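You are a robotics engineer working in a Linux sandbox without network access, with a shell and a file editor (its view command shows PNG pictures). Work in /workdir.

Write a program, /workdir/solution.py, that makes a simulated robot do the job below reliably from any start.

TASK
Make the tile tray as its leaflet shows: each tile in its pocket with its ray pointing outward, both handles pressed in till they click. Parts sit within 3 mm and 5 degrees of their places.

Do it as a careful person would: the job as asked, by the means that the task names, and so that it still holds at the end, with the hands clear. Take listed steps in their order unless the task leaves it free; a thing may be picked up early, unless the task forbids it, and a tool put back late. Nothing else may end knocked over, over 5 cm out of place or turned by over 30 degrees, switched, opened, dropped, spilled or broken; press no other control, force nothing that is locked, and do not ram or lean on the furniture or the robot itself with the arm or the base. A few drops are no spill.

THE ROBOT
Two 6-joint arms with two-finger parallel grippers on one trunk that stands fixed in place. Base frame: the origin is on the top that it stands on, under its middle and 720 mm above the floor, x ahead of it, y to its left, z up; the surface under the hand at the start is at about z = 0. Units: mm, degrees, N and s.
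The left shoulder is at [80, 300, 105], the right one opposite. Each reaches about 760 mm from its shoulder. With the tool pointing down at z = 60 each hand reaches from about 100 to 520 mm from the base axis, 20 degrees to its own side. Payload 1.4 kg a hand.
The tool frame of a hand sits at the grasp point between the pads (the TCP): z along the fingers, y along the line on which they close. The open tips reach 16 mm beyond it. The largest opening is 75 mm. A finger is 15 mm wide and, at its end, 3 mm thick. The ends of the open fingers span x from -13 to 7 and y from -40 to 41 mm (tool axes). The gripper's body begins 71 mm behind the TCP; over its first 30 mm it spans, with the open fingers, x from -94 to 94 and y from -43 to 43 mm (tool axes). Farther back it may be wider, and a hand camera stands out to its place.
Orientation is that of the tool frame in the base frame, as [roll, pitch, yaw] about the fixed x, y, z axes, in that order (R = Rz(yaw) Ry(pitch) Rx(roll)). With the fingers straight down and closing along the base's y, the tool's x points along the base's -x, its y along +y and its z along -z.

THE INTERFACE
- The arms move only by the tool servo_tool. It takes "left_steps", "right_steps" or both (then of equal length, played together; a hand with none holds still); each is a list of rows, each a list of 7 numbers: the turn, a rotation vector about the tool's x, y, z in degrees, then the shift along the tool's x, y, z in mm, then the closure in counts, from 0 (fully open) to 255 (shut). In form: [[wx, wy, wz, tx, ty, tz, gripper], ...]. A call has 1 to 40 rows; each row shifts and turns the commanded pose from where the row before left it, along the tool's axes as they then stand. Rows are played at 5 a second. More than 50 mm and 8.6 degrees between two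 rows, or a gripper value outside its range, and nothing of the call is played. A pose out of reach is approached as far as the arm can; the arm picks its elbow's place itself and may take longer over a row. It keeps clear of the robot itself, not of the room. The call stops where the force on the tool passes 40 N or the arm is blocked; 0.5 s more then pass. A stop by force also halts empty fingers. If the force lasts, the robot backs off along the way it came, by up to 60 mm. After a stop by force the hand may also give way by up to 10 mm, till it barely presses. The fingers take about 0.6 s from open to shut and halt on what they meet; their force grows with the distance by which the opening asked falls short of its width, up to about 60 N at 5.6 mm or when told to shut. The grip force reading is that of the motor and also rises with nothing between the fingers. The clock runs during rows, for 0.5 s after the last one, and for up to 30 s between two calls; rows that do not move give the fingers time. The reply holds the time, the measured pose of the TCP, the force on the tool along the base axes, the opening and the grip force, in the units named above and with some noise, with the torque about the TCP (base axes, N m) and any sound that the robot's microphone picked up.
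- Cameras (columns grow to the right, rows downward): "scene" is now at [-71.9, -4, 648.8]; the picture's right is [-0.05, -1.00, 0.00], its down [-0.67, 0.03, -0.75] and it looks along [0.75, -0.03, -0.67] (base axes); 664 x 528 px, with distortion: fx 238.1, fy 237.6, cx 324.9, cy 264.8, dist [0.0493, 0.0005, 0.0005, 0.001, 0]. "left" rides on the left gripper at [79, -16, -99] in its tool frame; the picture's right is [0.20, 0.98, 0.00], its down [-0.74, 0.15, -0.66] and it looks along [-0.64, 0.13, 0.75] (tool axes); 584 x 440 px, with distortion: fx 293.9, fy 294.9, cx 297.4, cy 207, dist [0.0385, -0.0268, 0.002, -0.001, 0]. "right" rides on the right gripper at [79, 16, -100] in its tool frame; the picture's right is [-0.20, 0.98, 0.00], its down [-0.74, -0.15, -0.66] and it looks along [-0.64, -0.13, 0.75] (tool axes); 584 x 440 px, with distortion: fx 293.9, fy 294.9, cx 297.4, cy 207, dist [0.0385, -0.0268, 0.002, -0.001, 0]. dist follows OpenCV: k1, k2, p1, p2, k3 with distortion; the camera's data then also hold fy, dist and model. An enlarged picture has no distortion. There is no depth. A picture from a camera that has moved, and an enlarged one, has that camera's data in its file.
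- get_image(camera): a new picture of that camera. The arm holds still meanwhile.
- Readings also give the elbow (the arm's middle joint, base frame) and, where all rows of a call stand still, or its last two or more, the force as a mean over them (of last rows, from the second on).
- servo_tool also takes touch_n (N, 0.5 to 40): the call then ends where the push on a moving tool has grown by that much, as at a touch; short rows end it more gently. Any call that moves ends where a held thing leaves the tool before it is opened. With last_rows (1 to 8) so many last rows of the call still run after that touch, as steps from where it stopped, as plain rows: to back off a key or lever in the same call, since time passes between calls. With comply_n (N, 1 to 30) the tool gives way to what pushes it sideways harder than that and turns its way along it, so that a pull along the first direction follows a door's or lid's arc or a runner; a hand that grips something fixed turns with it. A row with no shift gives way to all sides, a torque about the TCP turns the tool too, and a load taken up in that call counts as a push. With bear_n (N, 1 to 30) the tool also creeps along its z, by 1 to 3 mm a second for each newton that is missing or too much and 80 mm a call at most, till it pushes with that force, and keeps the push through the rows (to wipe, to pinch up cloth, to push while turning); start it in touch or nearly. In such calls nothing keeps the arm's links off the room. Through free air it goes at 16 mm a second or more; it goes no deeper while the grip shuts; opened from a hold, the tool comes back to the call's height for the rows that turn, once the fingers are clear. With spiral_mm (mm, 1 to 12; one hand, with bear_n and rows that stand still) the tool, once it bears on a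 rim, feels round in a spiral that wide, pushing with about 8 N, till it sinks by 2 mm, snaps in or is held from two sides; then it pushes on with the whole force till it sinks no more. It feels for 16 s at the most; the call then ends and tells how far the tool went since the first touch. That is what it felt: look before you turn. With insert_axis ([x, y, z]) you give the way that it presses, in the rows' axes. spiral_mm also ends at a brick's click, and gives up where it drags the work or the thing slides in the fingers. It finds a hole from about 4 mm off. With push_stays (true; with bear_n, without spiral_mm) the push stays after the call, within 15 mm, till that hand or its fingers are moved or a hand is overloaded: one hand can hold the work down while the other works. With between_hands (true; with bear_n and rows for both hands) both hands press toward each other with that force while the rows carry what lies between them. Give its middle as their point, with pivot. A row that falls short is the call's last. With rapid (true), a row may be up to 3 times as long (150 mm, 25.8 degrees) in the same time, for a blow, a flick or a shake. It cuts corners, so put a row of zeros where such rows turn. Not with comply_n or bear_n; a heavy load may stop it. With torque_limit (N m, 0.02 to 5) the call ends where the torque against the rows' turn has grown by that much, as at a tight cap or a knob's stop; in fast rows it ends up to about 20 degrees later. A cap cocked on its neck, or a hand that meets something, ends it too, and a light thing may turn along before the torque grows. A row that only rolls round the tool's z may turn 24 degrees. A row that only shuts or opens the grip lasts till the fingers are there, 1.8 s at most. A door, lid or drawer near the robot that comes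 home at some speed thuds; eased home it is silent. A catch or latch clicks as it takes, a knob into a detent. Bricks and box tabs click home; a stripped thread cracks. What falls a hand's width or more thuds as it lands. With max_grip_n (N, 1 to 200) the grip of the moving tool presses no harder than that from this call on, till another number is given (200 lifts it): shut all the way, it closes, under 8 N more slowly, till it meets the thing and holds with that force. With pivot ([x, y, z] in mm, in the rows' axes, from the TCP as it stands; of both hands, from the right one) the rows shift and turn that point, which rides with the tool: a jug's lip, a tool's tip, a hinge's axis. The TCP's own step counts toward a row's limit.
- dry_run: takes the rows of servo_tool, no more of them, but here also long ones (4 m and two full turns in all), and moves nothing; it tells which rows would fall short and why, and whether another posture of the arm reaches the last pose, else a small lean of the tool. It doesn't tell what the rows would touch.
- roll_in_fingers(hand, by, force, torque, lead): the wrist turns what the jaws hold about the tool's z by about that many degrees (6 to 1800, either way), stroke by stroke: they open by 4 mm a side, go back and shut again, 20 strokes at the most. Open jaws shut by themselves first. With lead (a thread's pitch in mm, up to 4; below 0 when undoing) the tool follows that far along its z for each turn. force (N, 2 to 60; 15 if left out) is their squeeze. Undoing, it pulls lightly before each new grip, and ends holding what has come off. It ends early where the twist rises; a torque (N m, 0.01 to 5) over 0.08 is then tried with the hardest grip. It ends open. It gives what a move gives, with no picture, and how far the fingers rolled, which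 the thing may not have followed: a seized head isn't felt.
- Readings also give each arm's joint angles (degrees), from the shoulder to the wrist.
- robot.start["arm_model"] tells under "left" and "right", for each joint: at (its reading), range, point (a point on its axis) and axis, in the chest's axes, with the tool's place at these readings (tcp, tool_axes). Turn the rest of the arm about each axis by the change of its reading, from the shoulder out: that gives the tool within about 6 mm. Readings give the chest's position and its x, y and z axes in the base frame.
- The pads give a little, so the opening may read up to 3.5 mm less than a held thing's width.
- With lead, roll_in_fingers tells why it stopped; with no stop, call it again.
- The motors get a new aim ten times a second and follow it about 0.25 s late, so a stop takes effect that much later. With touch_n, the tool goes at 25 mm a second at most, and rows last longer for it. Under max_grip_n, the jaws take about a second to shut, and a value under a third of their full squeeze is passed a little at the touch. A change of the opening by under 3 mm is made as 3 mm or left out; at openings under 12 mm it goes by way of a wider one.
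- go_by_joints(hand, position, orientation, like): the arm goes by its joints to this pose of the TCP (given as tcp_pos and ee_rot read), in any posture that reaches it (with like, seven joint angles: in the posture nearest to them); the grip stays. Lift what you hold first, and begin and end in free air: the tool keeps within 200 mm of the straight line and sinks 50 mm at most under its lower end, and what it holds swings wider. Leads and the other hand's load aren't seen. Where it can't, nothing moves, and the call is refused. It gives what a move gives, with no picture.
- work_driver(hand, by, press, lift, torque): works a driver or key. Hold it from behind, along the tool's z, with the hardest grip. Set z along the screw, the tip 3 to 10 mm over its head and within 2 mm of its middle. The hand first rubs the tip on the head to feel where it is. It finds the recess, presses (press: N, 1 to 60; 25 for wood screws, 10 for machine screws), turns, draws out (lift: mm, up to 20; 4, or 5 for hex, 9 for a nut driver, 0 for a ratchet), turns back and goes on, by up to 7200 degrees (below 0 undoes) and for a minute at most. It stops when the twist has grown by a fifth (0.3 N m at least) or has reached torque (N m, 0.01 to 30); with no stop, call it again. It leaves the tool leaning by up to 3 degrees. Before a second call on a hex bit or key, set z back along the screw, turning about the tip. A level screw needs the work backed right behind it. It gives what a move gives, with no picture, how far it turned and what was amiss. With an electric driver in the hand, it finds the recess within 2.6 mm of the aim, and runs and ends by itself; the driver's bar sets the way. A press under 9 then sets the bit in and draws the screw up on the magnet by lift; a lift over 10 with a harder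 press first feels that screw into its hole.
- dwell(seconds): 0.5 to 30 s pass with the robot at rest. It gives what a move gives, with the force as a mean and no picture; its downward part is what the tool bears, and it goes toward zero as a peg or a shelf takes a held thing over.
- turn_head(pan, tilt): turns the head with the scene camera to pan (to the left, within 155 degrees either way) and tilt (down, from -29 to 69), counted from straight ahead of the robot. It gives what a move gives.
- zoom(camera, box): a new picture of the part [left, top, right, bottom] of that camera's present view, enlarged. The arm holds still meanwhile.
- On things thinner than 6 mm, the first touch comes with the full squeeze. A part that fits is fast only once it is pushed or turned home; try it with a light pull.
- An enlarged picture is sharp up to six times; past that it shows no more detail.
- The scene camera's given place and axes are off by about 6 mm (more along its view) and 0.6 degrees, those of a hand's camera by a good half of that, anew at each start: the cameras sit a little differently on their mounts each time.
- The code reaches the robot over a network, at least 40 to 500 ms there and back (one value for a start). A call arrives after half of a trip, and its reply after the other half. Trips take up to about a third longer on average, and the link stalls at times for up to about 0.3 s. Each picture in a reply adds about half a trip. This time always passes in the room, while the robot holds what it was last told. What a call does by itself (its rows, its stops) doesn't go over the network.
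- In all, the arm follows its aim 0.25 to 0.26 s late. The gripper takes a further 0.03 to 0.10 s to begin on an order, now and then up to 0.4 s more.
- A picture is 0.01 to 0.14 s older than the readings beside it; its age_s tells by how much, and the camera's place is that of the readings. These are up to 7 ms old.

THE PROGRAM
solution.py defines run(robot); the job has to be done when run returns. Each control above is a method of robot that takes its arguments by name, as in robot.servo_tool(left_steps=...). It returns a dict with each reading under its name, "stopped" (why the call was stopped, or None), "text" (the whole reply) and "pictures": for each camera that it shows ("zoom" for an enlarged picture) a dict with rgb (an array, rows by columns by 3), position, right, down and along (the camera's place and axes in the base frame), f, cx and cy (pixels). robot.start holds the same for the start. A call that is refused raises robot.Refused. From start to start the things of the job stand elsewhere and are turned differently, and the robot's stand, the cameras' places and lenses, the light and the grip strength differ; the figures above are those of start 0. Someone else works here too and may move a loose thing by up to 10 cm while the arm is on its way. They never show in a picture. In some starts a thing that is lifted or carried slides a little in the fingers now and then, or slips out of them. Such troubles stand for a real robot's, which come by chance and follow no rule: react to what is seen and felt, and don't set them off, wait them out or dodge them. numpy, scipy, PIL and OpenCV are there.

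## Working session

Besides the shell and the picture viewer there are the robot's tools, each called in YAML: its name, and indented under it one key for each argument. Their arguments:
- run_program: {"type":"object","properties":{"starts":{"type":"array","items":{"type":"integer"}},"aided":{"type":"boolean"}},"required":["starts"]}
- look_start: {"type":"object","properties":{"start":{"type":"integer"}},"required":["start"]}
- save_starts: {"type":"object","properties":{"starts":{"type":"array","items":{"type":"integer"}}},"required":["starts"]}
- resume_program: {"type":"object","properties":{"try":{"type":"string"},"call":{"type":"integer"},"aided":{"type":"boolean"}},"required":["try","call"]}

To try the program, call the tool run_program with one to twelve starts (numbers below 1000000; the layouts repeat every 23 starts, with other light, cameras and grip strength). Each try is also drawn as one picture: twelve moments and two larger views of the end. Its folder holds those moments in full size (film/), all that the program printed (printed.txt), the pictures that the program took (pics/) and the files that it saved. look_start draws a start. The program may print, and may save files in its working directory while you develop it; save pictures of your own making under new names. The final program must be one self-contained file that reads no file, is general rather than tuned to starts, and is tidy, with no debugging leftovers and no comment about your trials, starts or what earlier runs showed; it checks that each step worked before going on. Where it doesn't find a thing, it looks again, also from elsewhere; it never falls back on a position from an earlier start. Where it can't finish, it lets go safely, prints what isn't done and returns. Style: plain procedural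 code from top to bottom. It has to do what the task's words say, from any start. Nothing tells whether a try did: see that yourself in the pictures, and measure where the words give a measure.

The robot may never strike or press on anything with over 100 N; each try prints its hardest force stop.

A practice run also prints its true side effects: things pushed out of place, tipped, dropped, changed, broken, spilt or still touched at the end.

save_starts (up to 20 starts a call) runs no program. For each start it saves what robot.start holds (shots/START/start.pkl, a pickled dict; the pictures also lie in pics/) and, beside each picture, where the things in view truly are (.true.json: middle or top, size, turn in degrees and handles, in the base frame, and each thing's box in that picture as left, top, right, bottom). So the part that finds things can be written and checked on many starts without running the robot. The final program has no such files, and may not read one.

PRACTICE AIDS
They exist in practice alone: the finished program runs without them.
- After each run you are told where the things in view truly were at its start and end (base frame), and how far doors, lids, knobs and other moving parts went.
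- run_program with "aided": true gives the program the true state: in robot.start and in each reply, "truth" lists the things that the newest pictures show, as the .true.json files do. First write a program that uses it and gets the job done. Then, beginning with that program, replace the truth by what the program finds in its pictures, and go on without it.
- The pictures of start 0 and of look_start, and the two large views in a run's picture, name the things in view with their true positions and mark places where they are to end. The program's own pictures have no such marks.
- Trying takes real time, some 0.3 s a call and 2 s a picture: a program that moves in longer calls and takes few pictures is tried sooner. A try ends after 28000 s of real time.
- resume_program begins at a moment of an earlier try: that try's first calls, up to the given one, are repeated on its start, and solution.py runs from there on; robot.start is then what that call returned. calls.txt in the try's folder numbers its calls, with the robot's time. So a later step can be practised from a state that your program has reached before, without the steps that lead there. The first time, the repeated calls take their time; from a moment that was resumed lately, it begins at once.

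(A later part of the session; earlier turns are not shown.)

```bash
cd /workdir; wc -l dev/*.py; cat dev/build.sh
```

```text
     8 dev/data.py
    99 dev/dbg.py
    52 dev/dbg2.py
    35 dev/e1.py
    28 dev/e2.py
    30 dev/e3.py
     8 dev/e4.py
    22 dev/e5.py
    27 dev/e6.py
    39 dev/kin0.py
    25 dev/lg.py
    15 dev/lib0.py
    75 dev/lib1.py
     8 dev/mkheads.py
    17 dev/mkset.py
    18 dev/mont.py
    46 dev/p1_geo.py
   131 dev/p2_see.py
   349 dev/p3_parts.py
   208 dev/p4_arm.py
    92 dev/p5_survey.py
   201 dev/p6_move.py
   122 dev/p7_find.py
   137 dev/p8_grasp.py
   298 dev/p9_work.py
    16 dev/t_cal.py
    51 dev/t_fing.py
    21 dev/t_geo.py
    12 dev/t_h0.py
     9 dev/t_heads.py
    15 dev/t_hid.py
    26 dev/t_ho.py
    15 dev/t_in.py
    10 dev/t_plan.py
    18 dev/t_sur.py
    30 dev/t_t2.py
    14 dev/t_tile.py
    30 dev/t_tile0.py
    44 dev/t_tray.py
    13 dev/t_y.py
    15 dev/tc.py
    30 dev/vis0.py
    27 dev/x1.py
    30 dev/x2.py
    10 dev/x3.py
    14 dev/x4.py
  2540 total
#!/bin/bash
# build.sh [extra files...]  -> solution.py
cd /workdir/dev
cat p1_geo.py p2_see.py p3_parts.py p4_arm.py p5_survey.py p6_move.py $(ls p7_*.py p8_*.py p9_*.py 2>/dev/null) "$@" > /workdir/solution.py
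python3 -m py_compile /workdir/solution.py && wc -l /workdir/solution.py
```

```bash
cd /workdir/dev; cat p1_geo.py p2_see.py
```

```text
import cv2
import numpy as np
from numpy.linalg import inv, norm
from scipy.optimize import least_squares
from scipy.spatial.transform import Rotation


def shift(x=0.0, y=0.0, z=0.0):
    T = np.eye(4)
    T[:3, 3] = x, y, z
    return T


def turn(x=0.0, y=0.0, z=0.0):
    """The rotation with this rotation vector, in degrees."""
    T = np.eye(4)
    T[:3, :3] = cv2.Rodrigues(np.radians([x, y, z], dtype=float))[0]
    return T


def rotvec(T):
    return Rotation.from_matrix(T[:3, :3]).as_rotvec(degrees=True)


def nudge(T, d):
    """T shifted by d[:3] and turned about its own origin by d[3:], along the base axes."""
    N = turn(*d[3:]) @ T
    N[:3, 3] = T[:3, 3] + d[:3]
    return N


def gap_to(A, B):
    """The nudge that takes A to B."""
    return np.r_[B[:3, 3] - A[:3, 3], rotvec(B @ inv(A))]


def apply(T, points):
    return np.asarray(points, float) @ T[:3, :3].T + T[:3, 3]


def yaw_of(T):
    return np.degrees(np.arctan2(T[1, 0], T[0, 0]))


def tilt_of(T):
    return np.degrees(np.arccos(np.clip(T[2, 2], -1, 1)))


def make_view(pic):
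    pose = shift(*pic['position'])
    u, _, v = np.linalg.svd(np.array([pic['right'], pic['down'], pic['along']]).T)
    pose[:3, :3] = u @ v
    return dict(rgb=np.asarray(pic['rgb'], np.float32), pose=pose, dist=pic.get('dist', [0] * 5),
                hidden=np.zeros(pic['rgb'].shape[:2], np.uint8),
                f=np.array([pic['f'], pic.get('fy', pic['f'])]), c=np.array([pic['cx'], pic['cy']]))


def project(view, points):
    P = apply(inv(view['pose']), points)
    depth = np.maximum(P[..., 2], 1.0)
    x, y = np.clip(P[..., 0] / depth, -2, 2), np.clip(P[..., 1] / depth, -2, 2)
    k1, k2, p1, p2 = view['dist'][:4]
    r = np.minimum(x * x + y * y, 2.0)
    s = 1 + k1 * r + k2 * r * r
    uv = np.stack([x * s + 2 * p1 * x * y + p2 * (r + 2 * x * x), y * s + p1 * (r + 2 * y * y) + 2 * p2 * x * y], -1)
    return uv * view['f'] + view['c']


def sample(image, uv):
    uv = np.ascontiguousarray(uv, np.float32)
    return cv2.remap(image, uv, None, cv2.INTER_LINEAR, borderMode=cv2.BORDER_REPLICATE)


def shown(view, uv):
    """Which of a grid of pixels lie in the picture and clear of the hand's own fingers."""
    height, width = view['hidden'].shape
    inside = (uv > 3).all(-1) & (uv[..., 0] < width - 4) & (uv[..., 1] < height - 4)
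    return inside & (sample(view['hidden'], uv) == 0)


def strip(start, end, count, channel=0):
    """Outline samples along a prism between two cross-sections. Seen from the camera, the outside is to the right of the way from start to end."""
    start, end = (np.resize(np.array(s, float), (16, 3)) for s in (start, end))
    return [(start + (end - start) * s, end - start, channel) for s in (np.arange(count) + 0.5) / count]


def outline(strips):
    return tuple(np.array(part) for part in zip(*strips))


def blocked(view, points, boxes):
    """Which points lie behind one of the boxes (pose, half size); a box around the camera hides nothing."""
    hidden = np.zeros(len(points), bool)
    for pose, half in boxes:
        eye = apply(inv(pose), view['pose'][:3, 3])
        ray = apply(inv(pose), points) - eye + 1e-9
        a, b = (-np.array(half) - eye) / ray, (np.array(half) - eye) / ray
        near, far = np.minimum(a, b).max(1), np.maximum(a, b).min(1)
        hidden |= (near < far) & (near < 1) & (near > 0)
    return hidden


def silhouette(view, model, pose, boxes):
    """The visible outline points of a model: in its own frame, in the picture, their outward normals and channels."""
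    sections, ways, channel = model
    uv = project(view, apply(pose, sections))
    along = project(view, apply(pose, sections.mean(1) + 0.01 * ways.mean(1))) - project(view, apply(pose, sections.mean(1)))
    pick = np.arange(len(uv)), (uv[..., 1] * along[:, :1] - uv[..., 0] * along[:, 1:]).argmax(1)
    points, uv = sections[pick], uv[pick]
    along = project(view, apply(pose, points + 0.01 * ways[pick])) - uv
    normal = along[:, ::-1] * [-1, 1] / (norm(along, axis=1, keepdims=True) + 1e-9)
    seen = shown(view, uv[None])[0] & ~blocked(view, apply(pose, points), boxes)
    return points[seen], uv[seen], normal[seen], channel[seen]


def find_edges(images, uv, normal, channel, reach):
    """For each outline point: how far along its normal the nearest strong edge lies (pixels), and its strength."""
    steps = np.arange(-int(reach) - 2, int(reach) + 3)
    slope = np.zeros((len(uv), len(steps) - 2))
    for k in np.unique(channel):
        mine = channel == k
        profile = sample(images[k], uv[mine, None] + steps[:, None] * normal[mine, None])
        drop = profile[:, :-2] - profile[:, 2:]
        slope[mine] = norm(drop, axis=2) if drop.ndim == 3 else drop
    peak = (slope[:, 1:-1] >= slope[:, :-2]) & (slope[:, 1:-1] > slope[:, 2:])
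    best = (peak * np.maximum(slope[:, 1:-1], 0) / (1 + (steps[2:-2] / reach) ** 2)).argmax(1)
    a, b, c = (slope[np.arange(len(uv)), best + i] for i in range(3))
    found = peak[np.arange(len(uv)), best] & (b > 0)
    return steps[best + 2] + found * 0.5 * (c - a) / np.maximum(2 * b - a - c, 1e-6), b * found


def fit(views, model, pose, reaches, spread=(10, 10, 10, 5, 5, 5), boxes=lambda pose: (), slack=(0.01, 0.01)):
    """Move a model's outline onto the edges of the views, given as (view, feature images).

    Each round looks for edges within one of the reaches (mm). The spread says how far off the pose may be, the slack
    by how much all edges of a channel may seem to lie outside the model. Returns the pose and the share of points on an edge."""
    guess, prior = pose, np.diag(1 / np.r_[spread, slack] ** 2)
    for reach in reaches:
        rows, misses, weights, widths = [], [], [], []
        for view, images in views:
            points, uv, normal, channel = silhouette(view, model, pose, boxes(pose))
            if len(points) < 4:
                continue
            scale = view['f'][0] / norm(apply(pose, points) - view['pose'][:3, 3], axis=1)
            width = max(reach * scale.mean(), 1.5)
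            miss, strength = find_edges(images, uv, normal, channel, width)
            moved = project(view, np.array([apply(nudge(pose, d), points) for d in np.eye(6) * 0.01]))
            rows.append(np.c_[((moved - uv) * normal).sum(2).T * 100, np.eye(2)[channel] * scale[:, None]])
            misses.append(miss)
            weights.append(np.clip(strength, 0, 1) ** 2)
            widths.append(np.full(len(miss), width))
        if not rows:
            return guess, 0.0
        J, miss, weight, width = (np.concatenate(v) for v in (rows, misses, weights, widths))
        step = np.zeros(8)
        for tight in (1.0, 0.5, 0.3, 0.3):
            w = weight / (1 + ((miss - J @ step) / (tight * width)) ** 2) ** 2 / (0.5 * width) ** 2
            step = np.linalg.solve(J.T @ (J * w[:, None]) + prior, J.T @ (w * miss) + prior @ np.r_[gap_to(pose, guess), 0, 0])
        pose = nudge(pose, step[:6])
    return pose, np.mean((np.abs(miss - J @ step) < 0.6 * width) & (weight > 0.2))


def slide(view, images, model, pose, reach, boxes=()):
    """The pose shifted across the view, by up to reach mm, to where its outline meets the most edges."""
    points, uv, normal, channel = silhouette(view, model, pose, boxes)
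    if len(points) < 4:
        return pose
    depth = apply(inv(view['pose']), apply(pose, points))[:, 2].mean()
    pixel = view['f'][0] / depth
    grid = np.stack(np.meshgrid(*[np.arange(-reach, reach + 1, 1.5)] * 2), -1).reshape(-1, 2)
    score = np.zeros(len(grid))
    for k in np.unique(channel):
        soft = cv2.GaussianBlur(images[k], (0, 0), max(0.8 * pixel, 0.7))
        at, way = uv[channel == k] + grid[:, None] * pixel, normal[channel == k] * max(1.2 * pixel, 1)
        drop = sample(soft, at - way) - sample(soft, at + way)
        score += np.clip(norm(drop, axis=2) if drop.ndim == 3 else drop, -1.5, 1.5).sum(1)
    return shift(*(view['pose'][:3, :2] @ grid[score.argmax()])) @ pose
```

```bash
cd /workdir/dev; cat p3_parts.py
```

```text
POCKETS = {'yellow': (0, 0), 'blue': (1, 0), 'orange': (-1, 0), 'green': (0, 1), 'pink': (0, -1),
           'teal': (1, 1), 'purple': (1, -1), 'white': (-1, 1), 'red': (-1, -1)}
BODY_COLOURS = {'yellow': (0.95, 0.44, 0.05), 'blue': (0.18, 0.39, 0.70), 'orange': (0.96, 0.48, 0.09),
                'green': (0.24, 0.56, 0.25), 'pink': (1.00, 0.58, 0.65), 'teal': (0.07, 0.52, 0.48),
                'purple': (0.47, 0.25, 0.57), 'white': (1.00, 0.96, 0.86), 'red': (0.82, 0.18, 0.14)}
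PITCH = 53.0
TRAY_TOP = 24.0
TILE_PROUD = 5.4
BAR, BAR_ROUND, POST_X = (48, 6, 6), 2.6, 36
POST = ((-7, 3.8), (-26.5, 5.45), (-28.5, 2.9), (-33, 2.9))
RINGS = (3.5, 7.8, 11.0, 15.7, 19.2)
RAYS = {1: [(-23, 24), (-14.0, 24), (-20.5, 12.7), (20.2, 0), (-20.5, -12.7), (-14.0, -24), (-23, -24)],
        2: [(-24, -10.0), (16.4, 16.4), (-10.0, -24), (-24, -24)]}


def kind_of(name):
    """0 for the middle tile, 1 for an edge tile, 2 for a corner tile."""
    return int(np.abs(POCKETS[name]).sum())


def ray_turn(name):
    """From a tile's own frame (its top face, lying as in the finished tray) to the frame of its pattern."""
    x, y = POCKETS[name]
    return turn(z=np.degrees(np.arctan2(y, x)) - 45 * (kind_of(name) == 2))


def circle(x, y, z, radius, count, channel, outward=True):
    strips = []
    for angle in np.arange(count) * 360 / count:
        Q = shift(x, y, z) @ turn(z=angle)
        ends = apply(Q, [(radius, -0.1, 0)]), apply(Q, [(radius, 0.1, 0)])
        strips += strip(*(ends if outward else ends[::-1]), 1, channel)
    return strips


def rail(quarter, section, start, end, count):
    """Outline along y of a cross-section given in x and z, turned by so many quarter turns."""
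    return strip(*(apply(turn(z=90 * quarter), [(x, y, z) for x, z in section]) for y in (start, end)), count)


def tray_outline():
    strips = []
    for k in range(4):
        far, wide = (114, 91) if k % 2 else (91, 114)
        strips += rail(k, [(far, 0), (far, -14)], 34 - wide, wide - 34, 24)
        for mid in (-PITCH, 0, PITCH):
            strips += rail(k, [(77.9, 0), (77.9, -4.6)], mid + 22, mid - 22, 7)
            strips += rail(k, [(28.2, -4.6), (28.2, -2), (26.5, -0.3)], mid - 22, mid + 22, 7)
            strips += rail(k, [(24.8, -4.6), (24.8, -2), (26.5, -0.3)], mid + 22, mid - 22, 7)
        strips += circle(36 * (-1) ** k, 98 * (-1) ** (k // 2), 0, 3.4, 12, 0)
    return outline(strips)


def tile_outline(kind):
    edge = [(23.3 + 0.7 * np.cos(a), z + 0.7 * np.sin(a) * s) for z, s in ((-0.7, 1), (-9.3, -1)) for a in (0, 0.5, 1, 1.57)]
    strips = [s for k in range(4) for s in rail(k, edge, -21, 21, 18) + rail(k, [(23.6, -0.3)], -21, 21, 12)]
    if kind == 0:
        for i, radius in enumerate(RINGS[1:]):
            strips += circle(0, 0, 0, radius, 14, 1, i % 2 == 0)
    else:
        for a, b in zip(RAYS[kind], RAYS[kind][1:]):
            a, b = np.r_[a, 0], np.r_[b, 0]
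            if max(abs(a + b)) < 46.5:
                strips += strip([b + 0.1 * (a - b)], [a + 0.1 * (b - a)], int(norm(b - a) / 2.2), 1)
    return outline(strips)


def tile_pattern(kind):
    """A tile's face at 1 mm a pixel, x along the columns: +1 where it is yellow, -1 where it must not be."""
    x, y = np.meshgrid(np.arange(-32.0, 33), np.arange(-32.0, 33))
    edge = np.maximum(abs(x), abs(y))
    if kind == 0:
        yellow = np.searchsorted(RINGS, np.hypot(x, y)) % 2
    else:
        yellow = cv2.fillPoly(np.zeros(x.shape, np.uint8), [np.int32((np.array(RAYS[kind]) + 32) * 16)], 1, shift=4)
    return np.where(edge <= 23, 2.0 * yellow - 1, -0.5 * (edge > 25) * (edge < 29)).astype(np.float32)


def finger_outline(gap):
    strips = []
    for side in (1, -1):
        for a, b, count in (((7, 5.8, -2), (7, 2.85, 14.5), 14), ((6.9, 2.1, 15.7), (6.9, 0.5, 15.7), 3),
                            ((5.5, 0, 16), (-2.6, 0, 16), 8), ((-5.4, 0, 14.5), (-16.5, 0, 2), 14)):
            strips += strip(*[[(x, side * (gap / 2 + y), z)] for x, y, z in (a, b)[::side]], count)
    return outline(strips)


def handle_outline():
    """The handle's frame lies in the middle of its bar, x along the bar and the pins towards -z."""
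    angles = np.radians([90 * k + a for k in range(4) for a in (0, 30, 60, 90)])
    corners = np.repeat([(1, 1), (-1, 1), (-1, -1), (1, -1)], 4, 0)
    across, lengthwise = (corners * (np.array(half) - BAR_ROUND) + BAR_ROUND * np.c_[np.cos(angles), np.sin(angles)]
                          for half in (BAR[1:], BAR[:2]))
    prisms = [([np.insert(across, 0, x, 1) for x in (-43, 43)], 22, 0)]
    prisms += [([np.insert(lengthwise, axis, d, 1) for d in (-3, 3)], 4, 0) for axis in (1, 2)]
    angles = np.arange(16) * np.pi / 8
    for x in (-POST_X, POST_X):
        rings = [np.c_[x + r * np.cos(angles), r * np.sin(angles), np.full(16, z)] for z, r in POST]
        prisms += [(rings[:2], 9, 1), (rings[2:], 3, 1)]
    return outline([s for (a, b), count, channel in prisms for s in strip(a, b, count, channel) + strip(b, a, count, channel)])


TRAY = tray_outline()
HANDLE = handle_outline()
TILES = [tile_outline(kind) for kind in range(3)]
PATTERNS = [tile_pattern(kind) for kind in range(3)]


def ramp(value, start, end):
    return np.clip((value - start) / (end - start), 0, 1)


def features(view, name):
    """Pictures derived from a view: in some a clear edge is a step of about one, others say from 0 to 1 what is there."""
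    if name not in view:
        rgb = cv2.GaussianBlur(view['rgb'], (0, 0), 0.8)
        r, g, b = rgb.transpose(2, 0, 1)
        top = rgb.max(2) + 4
        level = cv2.GaussianBlur(top, (0, 0), 6) + 6
        brass = (g - b) / (r + g + 8) * 20
        view[name] = {
            'dark': lambda: -(r + g) / level * 3.5,
            'black': lambda: -top / level * 10,
            'colour': lambda: rgb / level[..., None] * 9,
            'tint': lambda: np.dstack([(rgb - rgb.mean(2, keepdims=True)) * 16, rgb.mean(2) * 4]) / level[..., None],
            'yellow': lambda: np.maximum(np.minimum(r, g) - b, 0) / level * 8,
            'green': lambda: g / level * 14,
            'brass': lambda: brass,
            'is yellow': lambda: ramp((np.minimum(r, g) - b) / top, 0.45, 0.6),
            'is brass': lambda: ramp(brass, 4.0, 4.9) * ramp(g / (r + 1), 0.4, 0.46),
            'is wood': lambda: ramp(brass, 1.2, 1.9) * ramp(brass, 5.4, 4.6) * ramp(g / (r + 1), 0.95, 0.87),
            'is dark': lambda: ramp(top / np.median(top), 0.85, 0.7),
            'is white': lambda: ramp(top / np.median(top), 1.05, 1.25) * ramp(rgb.min(2) / top, 0.65, 0.75),
        }[name]()
    return view[name]


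def plan_view(view, image, low, high, z, step):
    """An image as seen from above on the level z; x runs along the columns. Also tells what the view shows of it."""
    x, y = np.meshgrid(np.arange(low[0], high[0], step), np.arange(low[1], high[1], step))
    uv = project(view, np.dstack([x, y, np.full(x.shape, z)]))
    return sample(image, uv), shown(view, uv)


def tile_guesses(view, kind, near, radius):
    """Poses, level and leaning, at which a tile's pattern matches the yellow near a point; the best come first."""
    step, size = 1.0, 81
    low = np.array(near[:2]) - radius - step * (size // 2)
    area = low, 2 * np.array(near[:2]) - low + 1, near[2], step
    yellow, seen = plan_view(view, features(view, 'is yellow'), *area)
    if kind == 0:
        green, _ = plan_view(view, view['rgb'][..., 1], *area)
        yellow += np.clip(8 * (green / (cv2.GaussianBlur(green, (0, 0), 3) + 1) - 1), -1, 1)
    yellow = cv2.GaussianBlur(np.where(seen, yellow, 0.25).astype(np.float32), (0, 0), 0.8)
    sight = near - view['pose'][:3, 3]
    flatten = np.c_[np.eye(2), -sight[:2] / sight[2]]
    guesses = []
    for lean in [np.eye(4)] + [turn(15 * np.cos(a), 15 * np.sin(a)) for a in np.arange(8) * np.pi / 4]:
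        turned = []
        for yaw in range(0, 360 if kind else 90, 10):
            R = lean @ turn(z=yaw)
            A = flatten @ R[:3, :2] / step
            T = cv2.warpAffine(PATTERNS[kind], np.c_[A, size // 2 - A @ [32, 32]], (size, size))
            T = np.where(T > 0, T / T[T > 0].sum(), -T / T[T < 0].sum())
            _, score, _, at = cv2.minMaxLoc(cv2.matchTemplate(yellow, T, cv2.TM_CCORR))
            turned.append((score, shift(*(low + step * (np.array(at) + size // 2)), near[2]) @ R))
        guesses.append(max(turned, key=lambda g: g[0]))
    guesses = guesses[:1] + sorted(guesses[1:], key=lambda g: -g[0])[:3]
    return [pose for score, pose in guesses if score > 0.35]


def tile_face(view, kind, pose, boxes):
    """The colours that a view shows on a tile's face at a pose of its pattern: where it should be yellow, and elsewhere."""
    y, x = np.nonzero(abs(cv2.blur(PATTERNS[kind], (3, 3))) > 0.95)
    points = apply(pose, np.c_[x - 32, y - 32, 0 * x])
    uv = project(view, points)[None]
    seen = shown(view, uv)[0] & ~blocked(view, points, boxes)
    rgb, ray = sample(view['rgb'], uv)[0], PATTERNS[kind][y, x] > 0
    return rgb[seen & ray], rgb[seen & ~ray]


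def yellowness(rgb):
    return (rgb[:, :2].min(1) - rgb[:, 2]) / (rgb.max(1) + 4)


def tile_images(view, kind):
    """The features for a tile's edges and for its pattern; the rings of the middle tile are sharpest in the green channel."""
    return [features(view, 'tint'), features(view, 'yellow' if kind else 'green')]


def fit_tile(view, kind, guesses, spread, boxes=(), reaches=(3, 2, 1.5, 1, 0.7, 0.5)):
    """The best fit of a tile's pattern from these guesses, as its quality (2 at best) and its pose."""
    found = [(0.0, None)]
    for guess in guesses:
        pose, share = fit([(view, tile_images(view, kind))], TILES[kind], guess, reaches, spread, lambda _: boxes, (0.03, 0.3))
        ray, body = tile_face(view, kind, pose, boxes)
        if min(len(ray), len(body)) > 80:
            rgb = np.vstack([ray, body])
            match = np.corrcoef(yellowness(rgb) if kind else rgb[:, 1], np.arange(len(rgb)) < len(ray))[0, 1]
            found.append((share + match if min(share, match) > 0.5 else 0.0, pose))
    return max(found, key=lambda tile: tile[0])


def tile_name(view, kind, pose, boxes):
    """The tile of a kind whose colours a view shows at a pose of its pattern, or None."""
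    ray, body = tile_face(view, kind, pose, boxes)
    hue = np.median(body, 0) / (norm(np.median(body, 0)) + 1)
    off, name = min((norm(hue - np.divide(colour, norm(colour))), name)
                    for name, colour in BODY_COLOURS.items() if kind_of(name) == kind)
    return name if off < 0.3 and np.percentile(yellowness(ray), 75) > 0.4 else None


def find_tile(view, kind, near, radius, spread, boxes=(), guesses=()):
    """The best tile of a kind near a point, as (quality, name, pose), or None."""
    quality, pose = fit_tile(view, kind, [*guesses, *tile_guesses(view, kind, np.array(near, float), radius)], spread, boxes)
    name = tile_name(view, kind, pose, boxes) if quality else None
    return (quality, name, pose @ inv(ray_turn(name))) if name else None


def back_project(view, uv, z):
    """The point on the level z that a pixel shows."""
    ray = view['pose'][:3, :3] @ np.r_[(uv - view['c']) / view['f'], 1]
    return view['pose'][:3, 3] + ray * (z - view['pose'][2, 3]) / min(ray[2], -1e-3)


def corners(box):
    pose, half = box
    return apply(pose, np.array(np.meshgrid(*[(-1, 1)] * 3)).reshape(3, -1).T * half)


def cover(view, bodies):
    """A mask of the convex bodies, each given by its points."""
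    mask = np.zeros(view['rgb'].shape[:2], np.uint8)
    for points in bodies:
        cv2.fillConvexPoly(mask, cv2.convexHull(np.int32(np.round(project(view, points)))), 1)
    return mask


def spots(view, mask, smallest, largest):
    """Where the patches of a mask lie whose area, in square mm, is in this range; the largest comes first."""
    _, _, stats, middles = cv2.connectedComponentsWithStats(mask.astype(np.uint8))
    found = []
    for area, uv in zip(stats[1:, cv2.CC_STAT_AREA], middles[1:]):
        point = back_project(view, uv, 18)
        area = area * (norm(point - view['pose'][:3, 3]) / view['f'][0]) ** 2
        if smallest < area < largest:
            found.append((area, point))
    return [point for _, point in sorted(found, key=lambda f: -f[0])]


def fit_handle(views, pose, reaches, spread, boxes=()):
    """Fit a handle's pose. Returns it with the quality of the match, which is about 2 at best."""
    pose, share = fit([(view, [features(view, 'colour'), features(view, 'brass')]) for view in views], HANDLE, pose,
                      reaches, spread, lambda at: [(at, (46, 4.5, 4.5)), *boxes], (0.3, 0.3))
    return pose, share + handle_face(views, pose, boxes)


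def handle_face(views, pose, boxes=()):
    """How well the views show brass at the posts and wood at the bar of a handle at this pose, from 0 to 1."""
    posts = apply(pose, [(x, 0, z) for x in (-POST_X, POST_X) for z in np.arange(-8, -27, -2)])
    bar = apply(pose, [(x, 0, 0) for x in np.arange(-45, 46, 5)])
    brass, wood = [], []
    for view in views:
        for points, hiding, feature, found in ((posts, [(pose, BAR)], 'is brass', brass), (bar, [], 'is wood', wood)):
            uv = project(view, points)
            seen = shown(view, uv[None])[0] & ~blocked(view, points, [*hiding, *boxes])
            found += list(sample(features(view, feature), uv[None])[0][seen])
    return (np.mean(brass) if len(brass) > 2 else 0.7) * np.mean(wood) if len(wood) > 3 else 0.0


def handle_guesses(view, near, radius, boxes):
    """Poses of handles that put their posts on two brass patches near a point, those that match best first."""
    brass = (features(view, 'is brass') > 0.5) & (cover(view, map(corners, boxes)) + view['hidden'] == 0)
    posts = [point for point in spots(view, brass, 25, 420) if norm(point[:2] - near[:2]) < radius + 50]
    guesses = []
    for i, a in enumerate(posts):
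        for b in posts[:i]:
            if 56 < norm(b - a) < 90:
                middle = shift(*(a + b) / 2) @ turn(z=np.degrees(np.arctan2(*(b - a)[1::-1])))
                poses = [middle @ turn(x=roll) @ shift(z=19) for roll in (0, 180, 65, 90, 115, -65, -90, -115)]
                scored = sorted(((handle_face([view], pose), pose) for pose in poses), key=lambda g: -g[0])
                guesses += [guess for guess in scored[:6] if guess[0] > 0.3]
    return [pose for _, pose in sorted(guesses, key=lambda g: -g[0])]


def find_handles(views, guesses, boxes):
    """The distinct handles that fit the views from these guesses, as (quality, pose), the best first."""
    found = []
    for guess in guesses:
        pose, _ = fit_handle(views, guess, (5, 4, 3), (8, 8, 8, 12, 12, 12), boxes)
        pose, quality = fit_handle(views, pose, (2, 1.5, 1, 0.7), (6, 6, 6, 8, 8, 8), boxes)
        if quality > 1.15:
            found.append((quality, pose))
    return distinct(found)


def posts_middle(pose):
    return apply(pose, (0, 0, -19))


def distinct(handles):
    kept = []
    for quality, pose in sorted(handles, key=lambda h: -h[0]):
        if all(norm(posts_middle(pose) - posts_middle(other)) > 25 for _, other in kept):
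            kept.append((quality, pose))
    return kept


def find_shape(views, feature, z, rectangles, yaws, avoid=None):
    """The pose on the level z at which rectangles (x, y, half x, half y, weight) best match a feature, and the score."""
    step, low, high, size = 4, (-100, -850), (950, 900), 131
    total = count = 0
    for view in views:
        image, seen = plan_view(view, features(view, feature), low, high, z, step)
        total, count = total + (image - 0.5) * seen, count + seen
    plan = (total / np.maximum(count, 1)).astype(np.float32)
    if avoid is not None:
        cv2.fillConvexPoly(plan, cv2.convexHull(np.int32((corners(avoid)[:, :2] - low) / step)), -0.5)
    grid = np.dstack([*np.meshgrid(*[(np.arange(size) - size // 2) * step] * 2), np.zeros((size, size))])
    found = []
    for yaw in yaws:
        x, y, _ = apply(turn(z=-yaw), grid).transpose(2, 0, 1)
        pattern = np.zeros((size, size), np.float32)
        for cx, cy, dx, dy, weight in rectangles:
            pattern[(abs(x - cx) < dx) & (abs(y - cy) < dy)] = weight
        _, score, _, at = cv2.minMaxLoc(cv2.matchTemplate(plan, pattern / abs(pattern).sum() * 2, cv2.TM_CCORR))
        found.append((shift(*(low + step * (np.array(at) + size // 2)), z) @ turn(z=yaw), score))
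    return max(found, key=lambda f: f[1])


def fit_tray(view, pose, boxes=()):
    """The tray's pose, a few mm from the given one at most, and the share of its outline that matches."""
    pair = view, [features(view, 'dark')]
    guesses = [pose] + [slide(*pair, TRAY, shift(z=dz) @ pose, 7.5, boxes) for dz in (0, -3, 3)]
    fits = [fit([pair], TRAY, guess, (2, 1.5, 1, 0.7), (3, 3, 3, 0.6, 0.6, 0.6), lambda _: boxes) for guess in guesses]
    return max(fits, key=lambda found: found[1])


def find_tray(view, pose, boxes=()):
    """As fit_tray, but for a tray that may be centimetres and degrees from the given pose."""
    pair, best = (view, [features(view, 'dark')]), (pose, 0.0)
    for dz, yaw in [(dz, yaw) for yaw in (0, -3, 3) for dz in (0, -10, 10)]:
        guess = slide(*pair, TRAY, nudge(pose, np.array([0, 0, dz, 0, 0, yaw])), 24, boxes)
        best = max(best, fit([pair], TRAY, guess, (8, 6, 4, 3, 2, 1.5, 1, 1), boxes=lambda _: boxes), key=lambda f: f[1])
        if best[1] > 0.75:
            break
    return best
```

```bash
cd /workdir/dev; cat p4_arm.py p5_survey.py
```

```text
SIDES = {'left': 1, 'right': -1}
LOW, HIGH = np.array([-145, -88, 25, -88, -88, -118]), np.array([145, 118, 175, 88, 88, 118])
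FRICTION = np.array([0.2, 0.38, 0.33, 0.22, 0.26, 0.23])
WIDEST = 74.9
FINGER = np.array([(16, -4.1, 2.6), (2, -17, 5.1), (-10, -29, 8.5), (-40, -66, 24), (-66, -94, 34)])
BODY = ((shift(-44, 0, -86), (51, 50, 16)), (shift(82, 0, -106), (20, 34, 20)), (shift(-44, 0, -190), (48, 48, 50)))

link = {}
arms = {}


def shoulder(hand):
    return np.array([60, 300 * SIDES[hand], 105.1])


def forward(hand, q):
    """The tool's pose at these joint angles: swing, shoulder, elbow, wrist pitch, wrist lean and roll."""
    return (shift(*shoulder(hand)) @ turn(z=q[0]) @ shift(20) @ turn(y=q[1]) @ shift(z=264) @ turn(y=q[2] - 90)
            @ shift(245, 0, 60) @ turn(y=q[3] - 90) @ shift(z=-74) @ turn(x=q[4]) @ turn(z=q[5])
            @ shift(-44, 0, -166.3) @ turn(y=180))


def inverse(hand, T):
    """The joint angles for a tool pose. Beyond reach they are those of the stretched arm."""
    wrist = apply(T, (-44, 0, -166.3)) - shoulder(hand)
    swing = np.degrees(np.arctan2(wrist[1], wrist[0]))
    R = turn(z=-swing) @ T @ turn(y=180)
    pitch, lean, roll = np.arctan2(R[0, 2], R[2, 2]), -np.arcsin(np.clip(R[1, 2], -1, 1)), np.arctan2(R[1, 0], R[1, 1])
    out, up = np.hypot(*wrist[:2]) - 20 + 74 * np.sin(pitch), wrist[2] + 74 * np.cos(pitch)
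    upper, fore = 264, np.hypot(245, 60)
    span = np.clip(np.hypot(out, up), 20, upper + fore - 0.01)
    raised = np.arctan2(out, up) - np.arccos((upper ** 2 + span ** 2 - fore ** 2) / (2 * upper * span))
    elbow = np.pi - np.arccos((upper ** 2 + fore ** 2 - span ** 2) / (2 * upper * fore)) + np.arctan2(60, 245)
    return np.r_[swing, np.degrees([raised, elbow, pitch - raised - elbow + np.pi, lean, roll])]


def pose_at(hand, q):
    """The tool's true pose at these joint readings, as far as the arm's errors are known."""
    error = arms[hand]['error']
    return shift(*error[6:9]) @ forward(hand, q + error[:6])


def joints_for(hand, T):
    error = arms[hand]['error']
    return inverse(hand, shift(*-error[6:9]) @ T) - error[:6]


def margin(hand, T):
    """By how many degrees a tool pose is within the arm's range; nearness to its own foot counts as well."""
    q = joints_for(hand, T)
    tool_out, camera_out = norm(apply(T, [(0, 0, 0), (79, 0, -99)])[:, :2] - shoulder(hand)[:2], axis=1)
    return min((q - LOW).min(), (HIGH - q).min(), tool_out - 132, camera_out - 86)


def read_pose(hand):
    T = shift(*link['reply'][hand + '_tcp_pos'])
    T[:3, :3] = Rotation.from_euler('xyz', link['reply'][hand + '_ee_rot'], degrees=True).as_matrix()
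    return T


def joints(hand):
    return inverse(hand, read_pose(hand))


def tool(hand):
    return pose_at(hand, joints(hand))


def finger_gap(hand):
    return link['reply'][hand + '_finger_gap']


def take_stock(hand):
    """Go on from the measured pose, as the robot does at the start and after a stop."""
    arms[hand].update(aim=read_pose(hand), goal=joints(hand), lead=np.zeros(6), bias=np.zeros(6))


def connect(robot):
    link.update(robot=robot, reply=robot.start, heard='')
    for hand in SIDES:
        arms[hand] = dict(error=np.zeros(12), mount=np.eye(4), opening=WIDEST, holds=None,
                          camera=inv(read_pose(hand)) @ make_view(robot.start['pictures'][hand])['pose'])
        take_stock(hand)


def send(hand, steps, **options):
    """Play steps, each a move in the tool's frame. Returns whether they all were played."""
    closure = float(np.clip(255 * (1 - arms[hand]['opening'] / WIDEST), 0, 255))
    rows = [[*map(float, rotvec(step)), *map(float, step[:3, 3]), closure] for step in steps]
    for first in range(0, len(rows), 40):
        link['reply'] = link['robot'].servo_tool(**{hand + '_steps': rows[first:first + 40]}, **options)
        link['heard'] += ''.join(line for line in link['reply']['text'].splitlines() if line.startswith('heard'))
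        fell_short = 'out of reach' in link['reply']['text']
        if fell_short or link['reply']['stopped']:
            take_stock(hand)
            if fell_short:
                restate(hand)
            return False
    return True


def restate(hand):
    """Command the measured pose outright, so that the next steps start from a known one."""
    reply = link['reply']
    try:
        link['reply'] = link['robot'].go_by_joints(hand=hand, position=reply[hand + '_tcp_pos'], orientation=reply[hand + '_ee_rot'],
                                                   like=reply[hand + '_joint angles'])
    except link['robot'].Refused:
        pass


def play(hand, path, learn=0.6, **options):
    """Run the arm along joint angles. Each joint is led by its friction and by the lag learnt from the moves before."""
    arm, steps = arms[hand], []
    for q in [*path, path[-1]]:
        arm['lead'] = np.where(abs(q - arm['goal']) > 0.02, FRICTION * np.sign(q - arm['goal']), arm['lead'])
        aim = forward(hand, q + arm['lead'] + arm['bias'])
        steps.append(inv(arm['aim']) @ aim)
        arm.update(aim=aim, goal=q)
    done = send(hand, steps, **options)
    arm['bias'] = np.clip(arm['bias'] + learn * (arm['goal'] - joints(hand)), -1.2, 1.2)
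    return done


def set_grip(hand, opening, rows=1):
    arms[hand]['opening'] = opening
    send(hand, [np.eye(4)] * rows)


def leg(hand, start, end, pace):
    """Joint angles from one set to another, easing in and out, with the tool going about pace mm a row at most."""
    probes = [forward(hand, start + (end - start) * s) for s in (0, 0.25, 0.5, 0.75, 1)]
    gaps = np.array([gap_to(a, b) for a, b in zip(probes, probes[1:])])
    length = 4 * max(norm(gaps[:, :3], axis=1).max() / pace, norm(gaps[:, 3:], axis=1).max() / 6.5)
    speeds = np.ones(int(np.ceil(length)) + 1)
    speeds[[0, -1]] = 0.5
    return [start + (end - start) * s for s in np.cumsum(speeds) / speeds.sum()]


def straight(hand, start, end, pace):
    """Joint angles that take the tool along a straight line from one pose to another."""
    gap = gap_to(start, end)
    count = int(np.ceil(max(norm(gap[:3]) / pace, norm(gap[3:]) / 5, 1)))
    return [joints_for(hand, nudge(start, gap * s)) for s in np.arange(1, count + 1) / count]


def glide(hand, *poses, pace=10, **options):
    """Move the tool in straight lines through poses."""
    poses = [pose_at(hand, arms[hand]['goal']), *poses]
    return play(hand, [q for a, b in zip(poses, poses[1:]) for q in straight(hand, a, b, pace)], **options)


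def settle(hand, T, tolerance, back=(0, 0, 14)):
    """Bring the tool to a pose within a tolerance (mm). As the joints stick on small steps, each try backs off by the
    given vector and comes in again the same way. Returns whether it got there."""
    q, behind = joints_for(hand, T), shift(*back) @ T
    run_up = joints_for(hand, behind) - q
    run_up = np.maximum(abs(run_up), 1.2) * np.where(abs(run_up) < 0.15, (1, -1, 1, 1, -1, 1), np.sign(run_up))
    for learn in (0.8, 0.6, 0.5, 0.4, 0.4, 0.4, 0.4, 0.4):
        path = straight(hand, pose_at(hand, arms[hand]['goal']), behind, 12)
        if not play(hand, path + [q + run_up * share for share in (1, 0.65, 0.3, 0)], learn):
            return False
        off = gap_to(T, tool(hand))
        if norm(off[:2]) < tolerance and abs(off[2]) < 1.5 and norm(off[3:]) < max(tolerance, 0.8):
            return True
    return norm(off[:3]) < 3


def finger_rings(opening):
    """Cross-sections of both fingers in the tool's frame, from the tips back."""
    return np.array([[[(x, side * (opening / 2 + y), z) for x, y in ((7, 0), (7, thick), (back, min(thick, 6)), (back, 0))]
                      for z, back, thick in FINGER] for side in (1, -1)])


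def hand_points(opening):
    rings = finger_rings(opening)
    rings = np.concatenate([rings, (rings[:, :, :2] + rings[:, :, :1:-1]) / 2], 2)
    between = [rings[:, :-1] + (rings[:, 1:] - rings[:, :-1]) * s for s in (0, 0.33, 0.67)]
    return np.vstack([np.reshape(between, (-1, 3)), rings[:, -1].reshape(-1, 3), *map(corners, BODY)])


def look(hand, at=None, radius=0):
    """A view from a hand's camera; with a point given, enlarged to show that radius around it."""
    arm = arms[hand]
    if at is None:
        view = make_view(link['robot'].get_image(camera=hand)['pictures'][hand])
    else:
        lens = dict(make_view(link['robot'].start['pictures'][hand]), pose=tool(hand) @ arm['mount'] @ arm['camera'])
        size = np.array(lens['rgb'].shape[1::-1])
        half = np.clip(lens['f'][0] * radius / apply(inv(lens['pose']), at)[2], 40, size[1] / 2 - 1) * size / size[1]
        middle = np.clip(project(lens, at), half, size - half)
        box = [int(v) for v in (*(middle - half), *(middle + half))]
        view = make_view(link['robot'].zoom(camera=hand, box=box)['pictures']['zoom'])
    view.update(hand=hand, joints=joints(hand), gap=finger_gap(hand), camera=inv(read_pose(hand)) @ view['pose'])
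    return place_view(view)


def place_view(view):
    """Set a hand's view where the calibrated arm puts it, and mask the hand's own fingers."""
    hand = view['hand']
    view['pose'] = arms[hand]['mount'] @ view['camera']
    rings = finger_rings(view['gap'])
    mask = cover(view, [rings[side, i:i + 2].reshape(-1, 3) for side in (0, 1) for i in range(4)] + [corners(BODY[0])])
    view['hidden'] = cv2.dilate(mask, np.ones((int(view['f'][0] / 45),) * 2))
    view['pose'] = pose_at(hand, view['joints']) @ view['pose']
    return view


room = {}
parts = {}
placed = set()
HANDLES = ('first handle', 'second handle')
HEAD_TURNS = ((12, 54), (42, 47), (-28, 52))


def part_boxes(name, pose):
    if name in POCKETS:
        return [(pose @ shift(z=-5), (24, 24, 5))]
    return [(pose, BAR)] + [(pose @ shift(x, 0, -21), (5, 5, 15)) for x in (-POST_X, POST_X)]


def loose_boxes(skip=(), grow=0.0):
    return [(at, np.add(half, (grow, grow, 0))) for name, pose in parts.items() if name not in skip
            for at, half in part_boxes(name, pose)]


def work_board():
    return room['tray'] @ shift(45, 98, -19), (155, 225, 5)


def tray_box(pose):
    return pose @ shift(z=-7), (91, 114, 7)


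def obstacles(skip=()):
    """Boxes, as (pose, half size), for all that a hand could meet."""
    tray = room['tray']
    boxes = [(shift(z=-50), (2000, 2000, 50)), work_board(), tray_box(tray),
             (tray @ shift(z=-9), (100, 123, 5)), (room['leaflet'] @ turn(y=20) @ shift(10, 0, 140), (10, 215, 145))]
    boxes += [(tray @ shift(160, y, -8.5), (11.5, 47.5, 5.5)) for y in (83, -57)]
    boxes += [(shift(650, edge + side * 100), (400, 100, 1000)) for edge, side in zip(room['table edges'], (-1, 1))]
    if 'parts board' in room:
        boxes.append((room['parts board'] @ shift(z=-5), (150, 150, 5)))
    return boxes + loose_boxes(skip)


def table_edges(views):
    """How far the table reaches to the right and to the left. Furniture stands beyond."""
    plans = [plan_view(view, view['rgb'], (380, -900), (680, 1000), 0, 5) for view in views]
    hues = np.concatenate([rgb / (norm(rgb, axis=2, keepdims=True) + 1) for rgb, _ in plans], 1)
    seen = np.hstack([seen for _, seen in plans])
    cloth = np.median(hues[seen & (hues[..., 0] < np.percentile(hues[seen, 0], 40))], 0)
    rows = np.nonzero((seen & (norm(hues - cloth, axis=2) < 0.04)).sum(1) > np.maximum(0.3 * seen.sum(1), 8))[0]
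    return -900 + 5 * rows.min(), -900 + 5 * rows.max()


def map_room(views):
    """Find the tray, the table, the parts board and the leaflet. The level tray also corrects the head camera's pose."""
    frame = [(0, 0, 103, 126, -1), (0, 0, 91, 114, 1), (0, 0, 78, 78, -0.5)]
    guess, _ = find_shape(views, 'is dark', TRAY_TOP, frame, range(-30, 31, 5))
    view = min(views, key=lambda view: norm(project(view, guess[:3, 3]) - view['c']))
    seen, share = find_tray(view, guess)
    if share < 0.5:
        raise RuntimeError('the tray was not found')
    room['tray'] = shift(*guess[:2, 3], TRAY_TOP) @ turn(z=rotvec(seen)[2])
    room['head fix'] = inv(view['pose']) @ room['tray'] @ inv(seen) @ view['pose']
    for view in views:
        view['pose'] = view['pose'] @ room['head fix']
    room['table edges'] = table_edges(views)
    board, score = find_shape(views, 'is wood', 10, [(0, 0, 170, 170, -1), (0, 0, 150, 150, 1), (0, 0, 130, 130, 0.2)],
                              range(-44, 46, 2), work_board())
    if score > 0.3:
        room['parts board'] = board
    room['leaflet'], _ = find_shape(views, 'is white', 0, [(0, 0, 24, 240, -1), (12, 0, 12, 210, 1)], range(-30, 31, 2))


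def on_table(point):
    """Whether a point seen on the table is in front of the leaflet's picture and within the arms' range."""
    x, y, _ = apply(inv(room['leaflet']), point)
    return (x < 0 or abs(y) > 290) and 100 < point[0] < 680 and room['table edges'][0] < point[1] < room['table edges'][1]


def find_parts(views, known=()):
    """The tiles, by name, and the handles that views show apart from the known boxes, each as (quality, pose)."""
    tiles, handles = {}, []
    for view in views:
        boxes = list(known)
        yellow = (features(view, 'is yellow') > 0.5) & (cover(view, map(corners, boxes)) + view['hidden'] == 0)
        for point in filter(on_table, spots(view, yellow, 120, 2600)):
            if not blocked(view, point[None] - (0, 0, 25), boxes)[0]:
                found = [tile for tile in (find_tile(view, kind, point, 18, (6, 6, 5, 8, 8, 10)) for kind in range(3)) if tile]
                if found:
                    quality, name, pose = max(found, key=lambda tile: tile[0])
                    boxes.append((pose @ shift(z=-5), (25, 25, 6)))
                    tiles[name] = max(tiles.get(name, (0, None)), (quality, pose), key=lambda tile: tile[0])
        guesses = [pose for pose in handle_guesses(view, np.zeros(2), 1000, boxes) if on_table(pose[:3, 3])]
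        handles += find_handles([view], guesses[:30], boxes)
    return tiles, distinct(handles)
```

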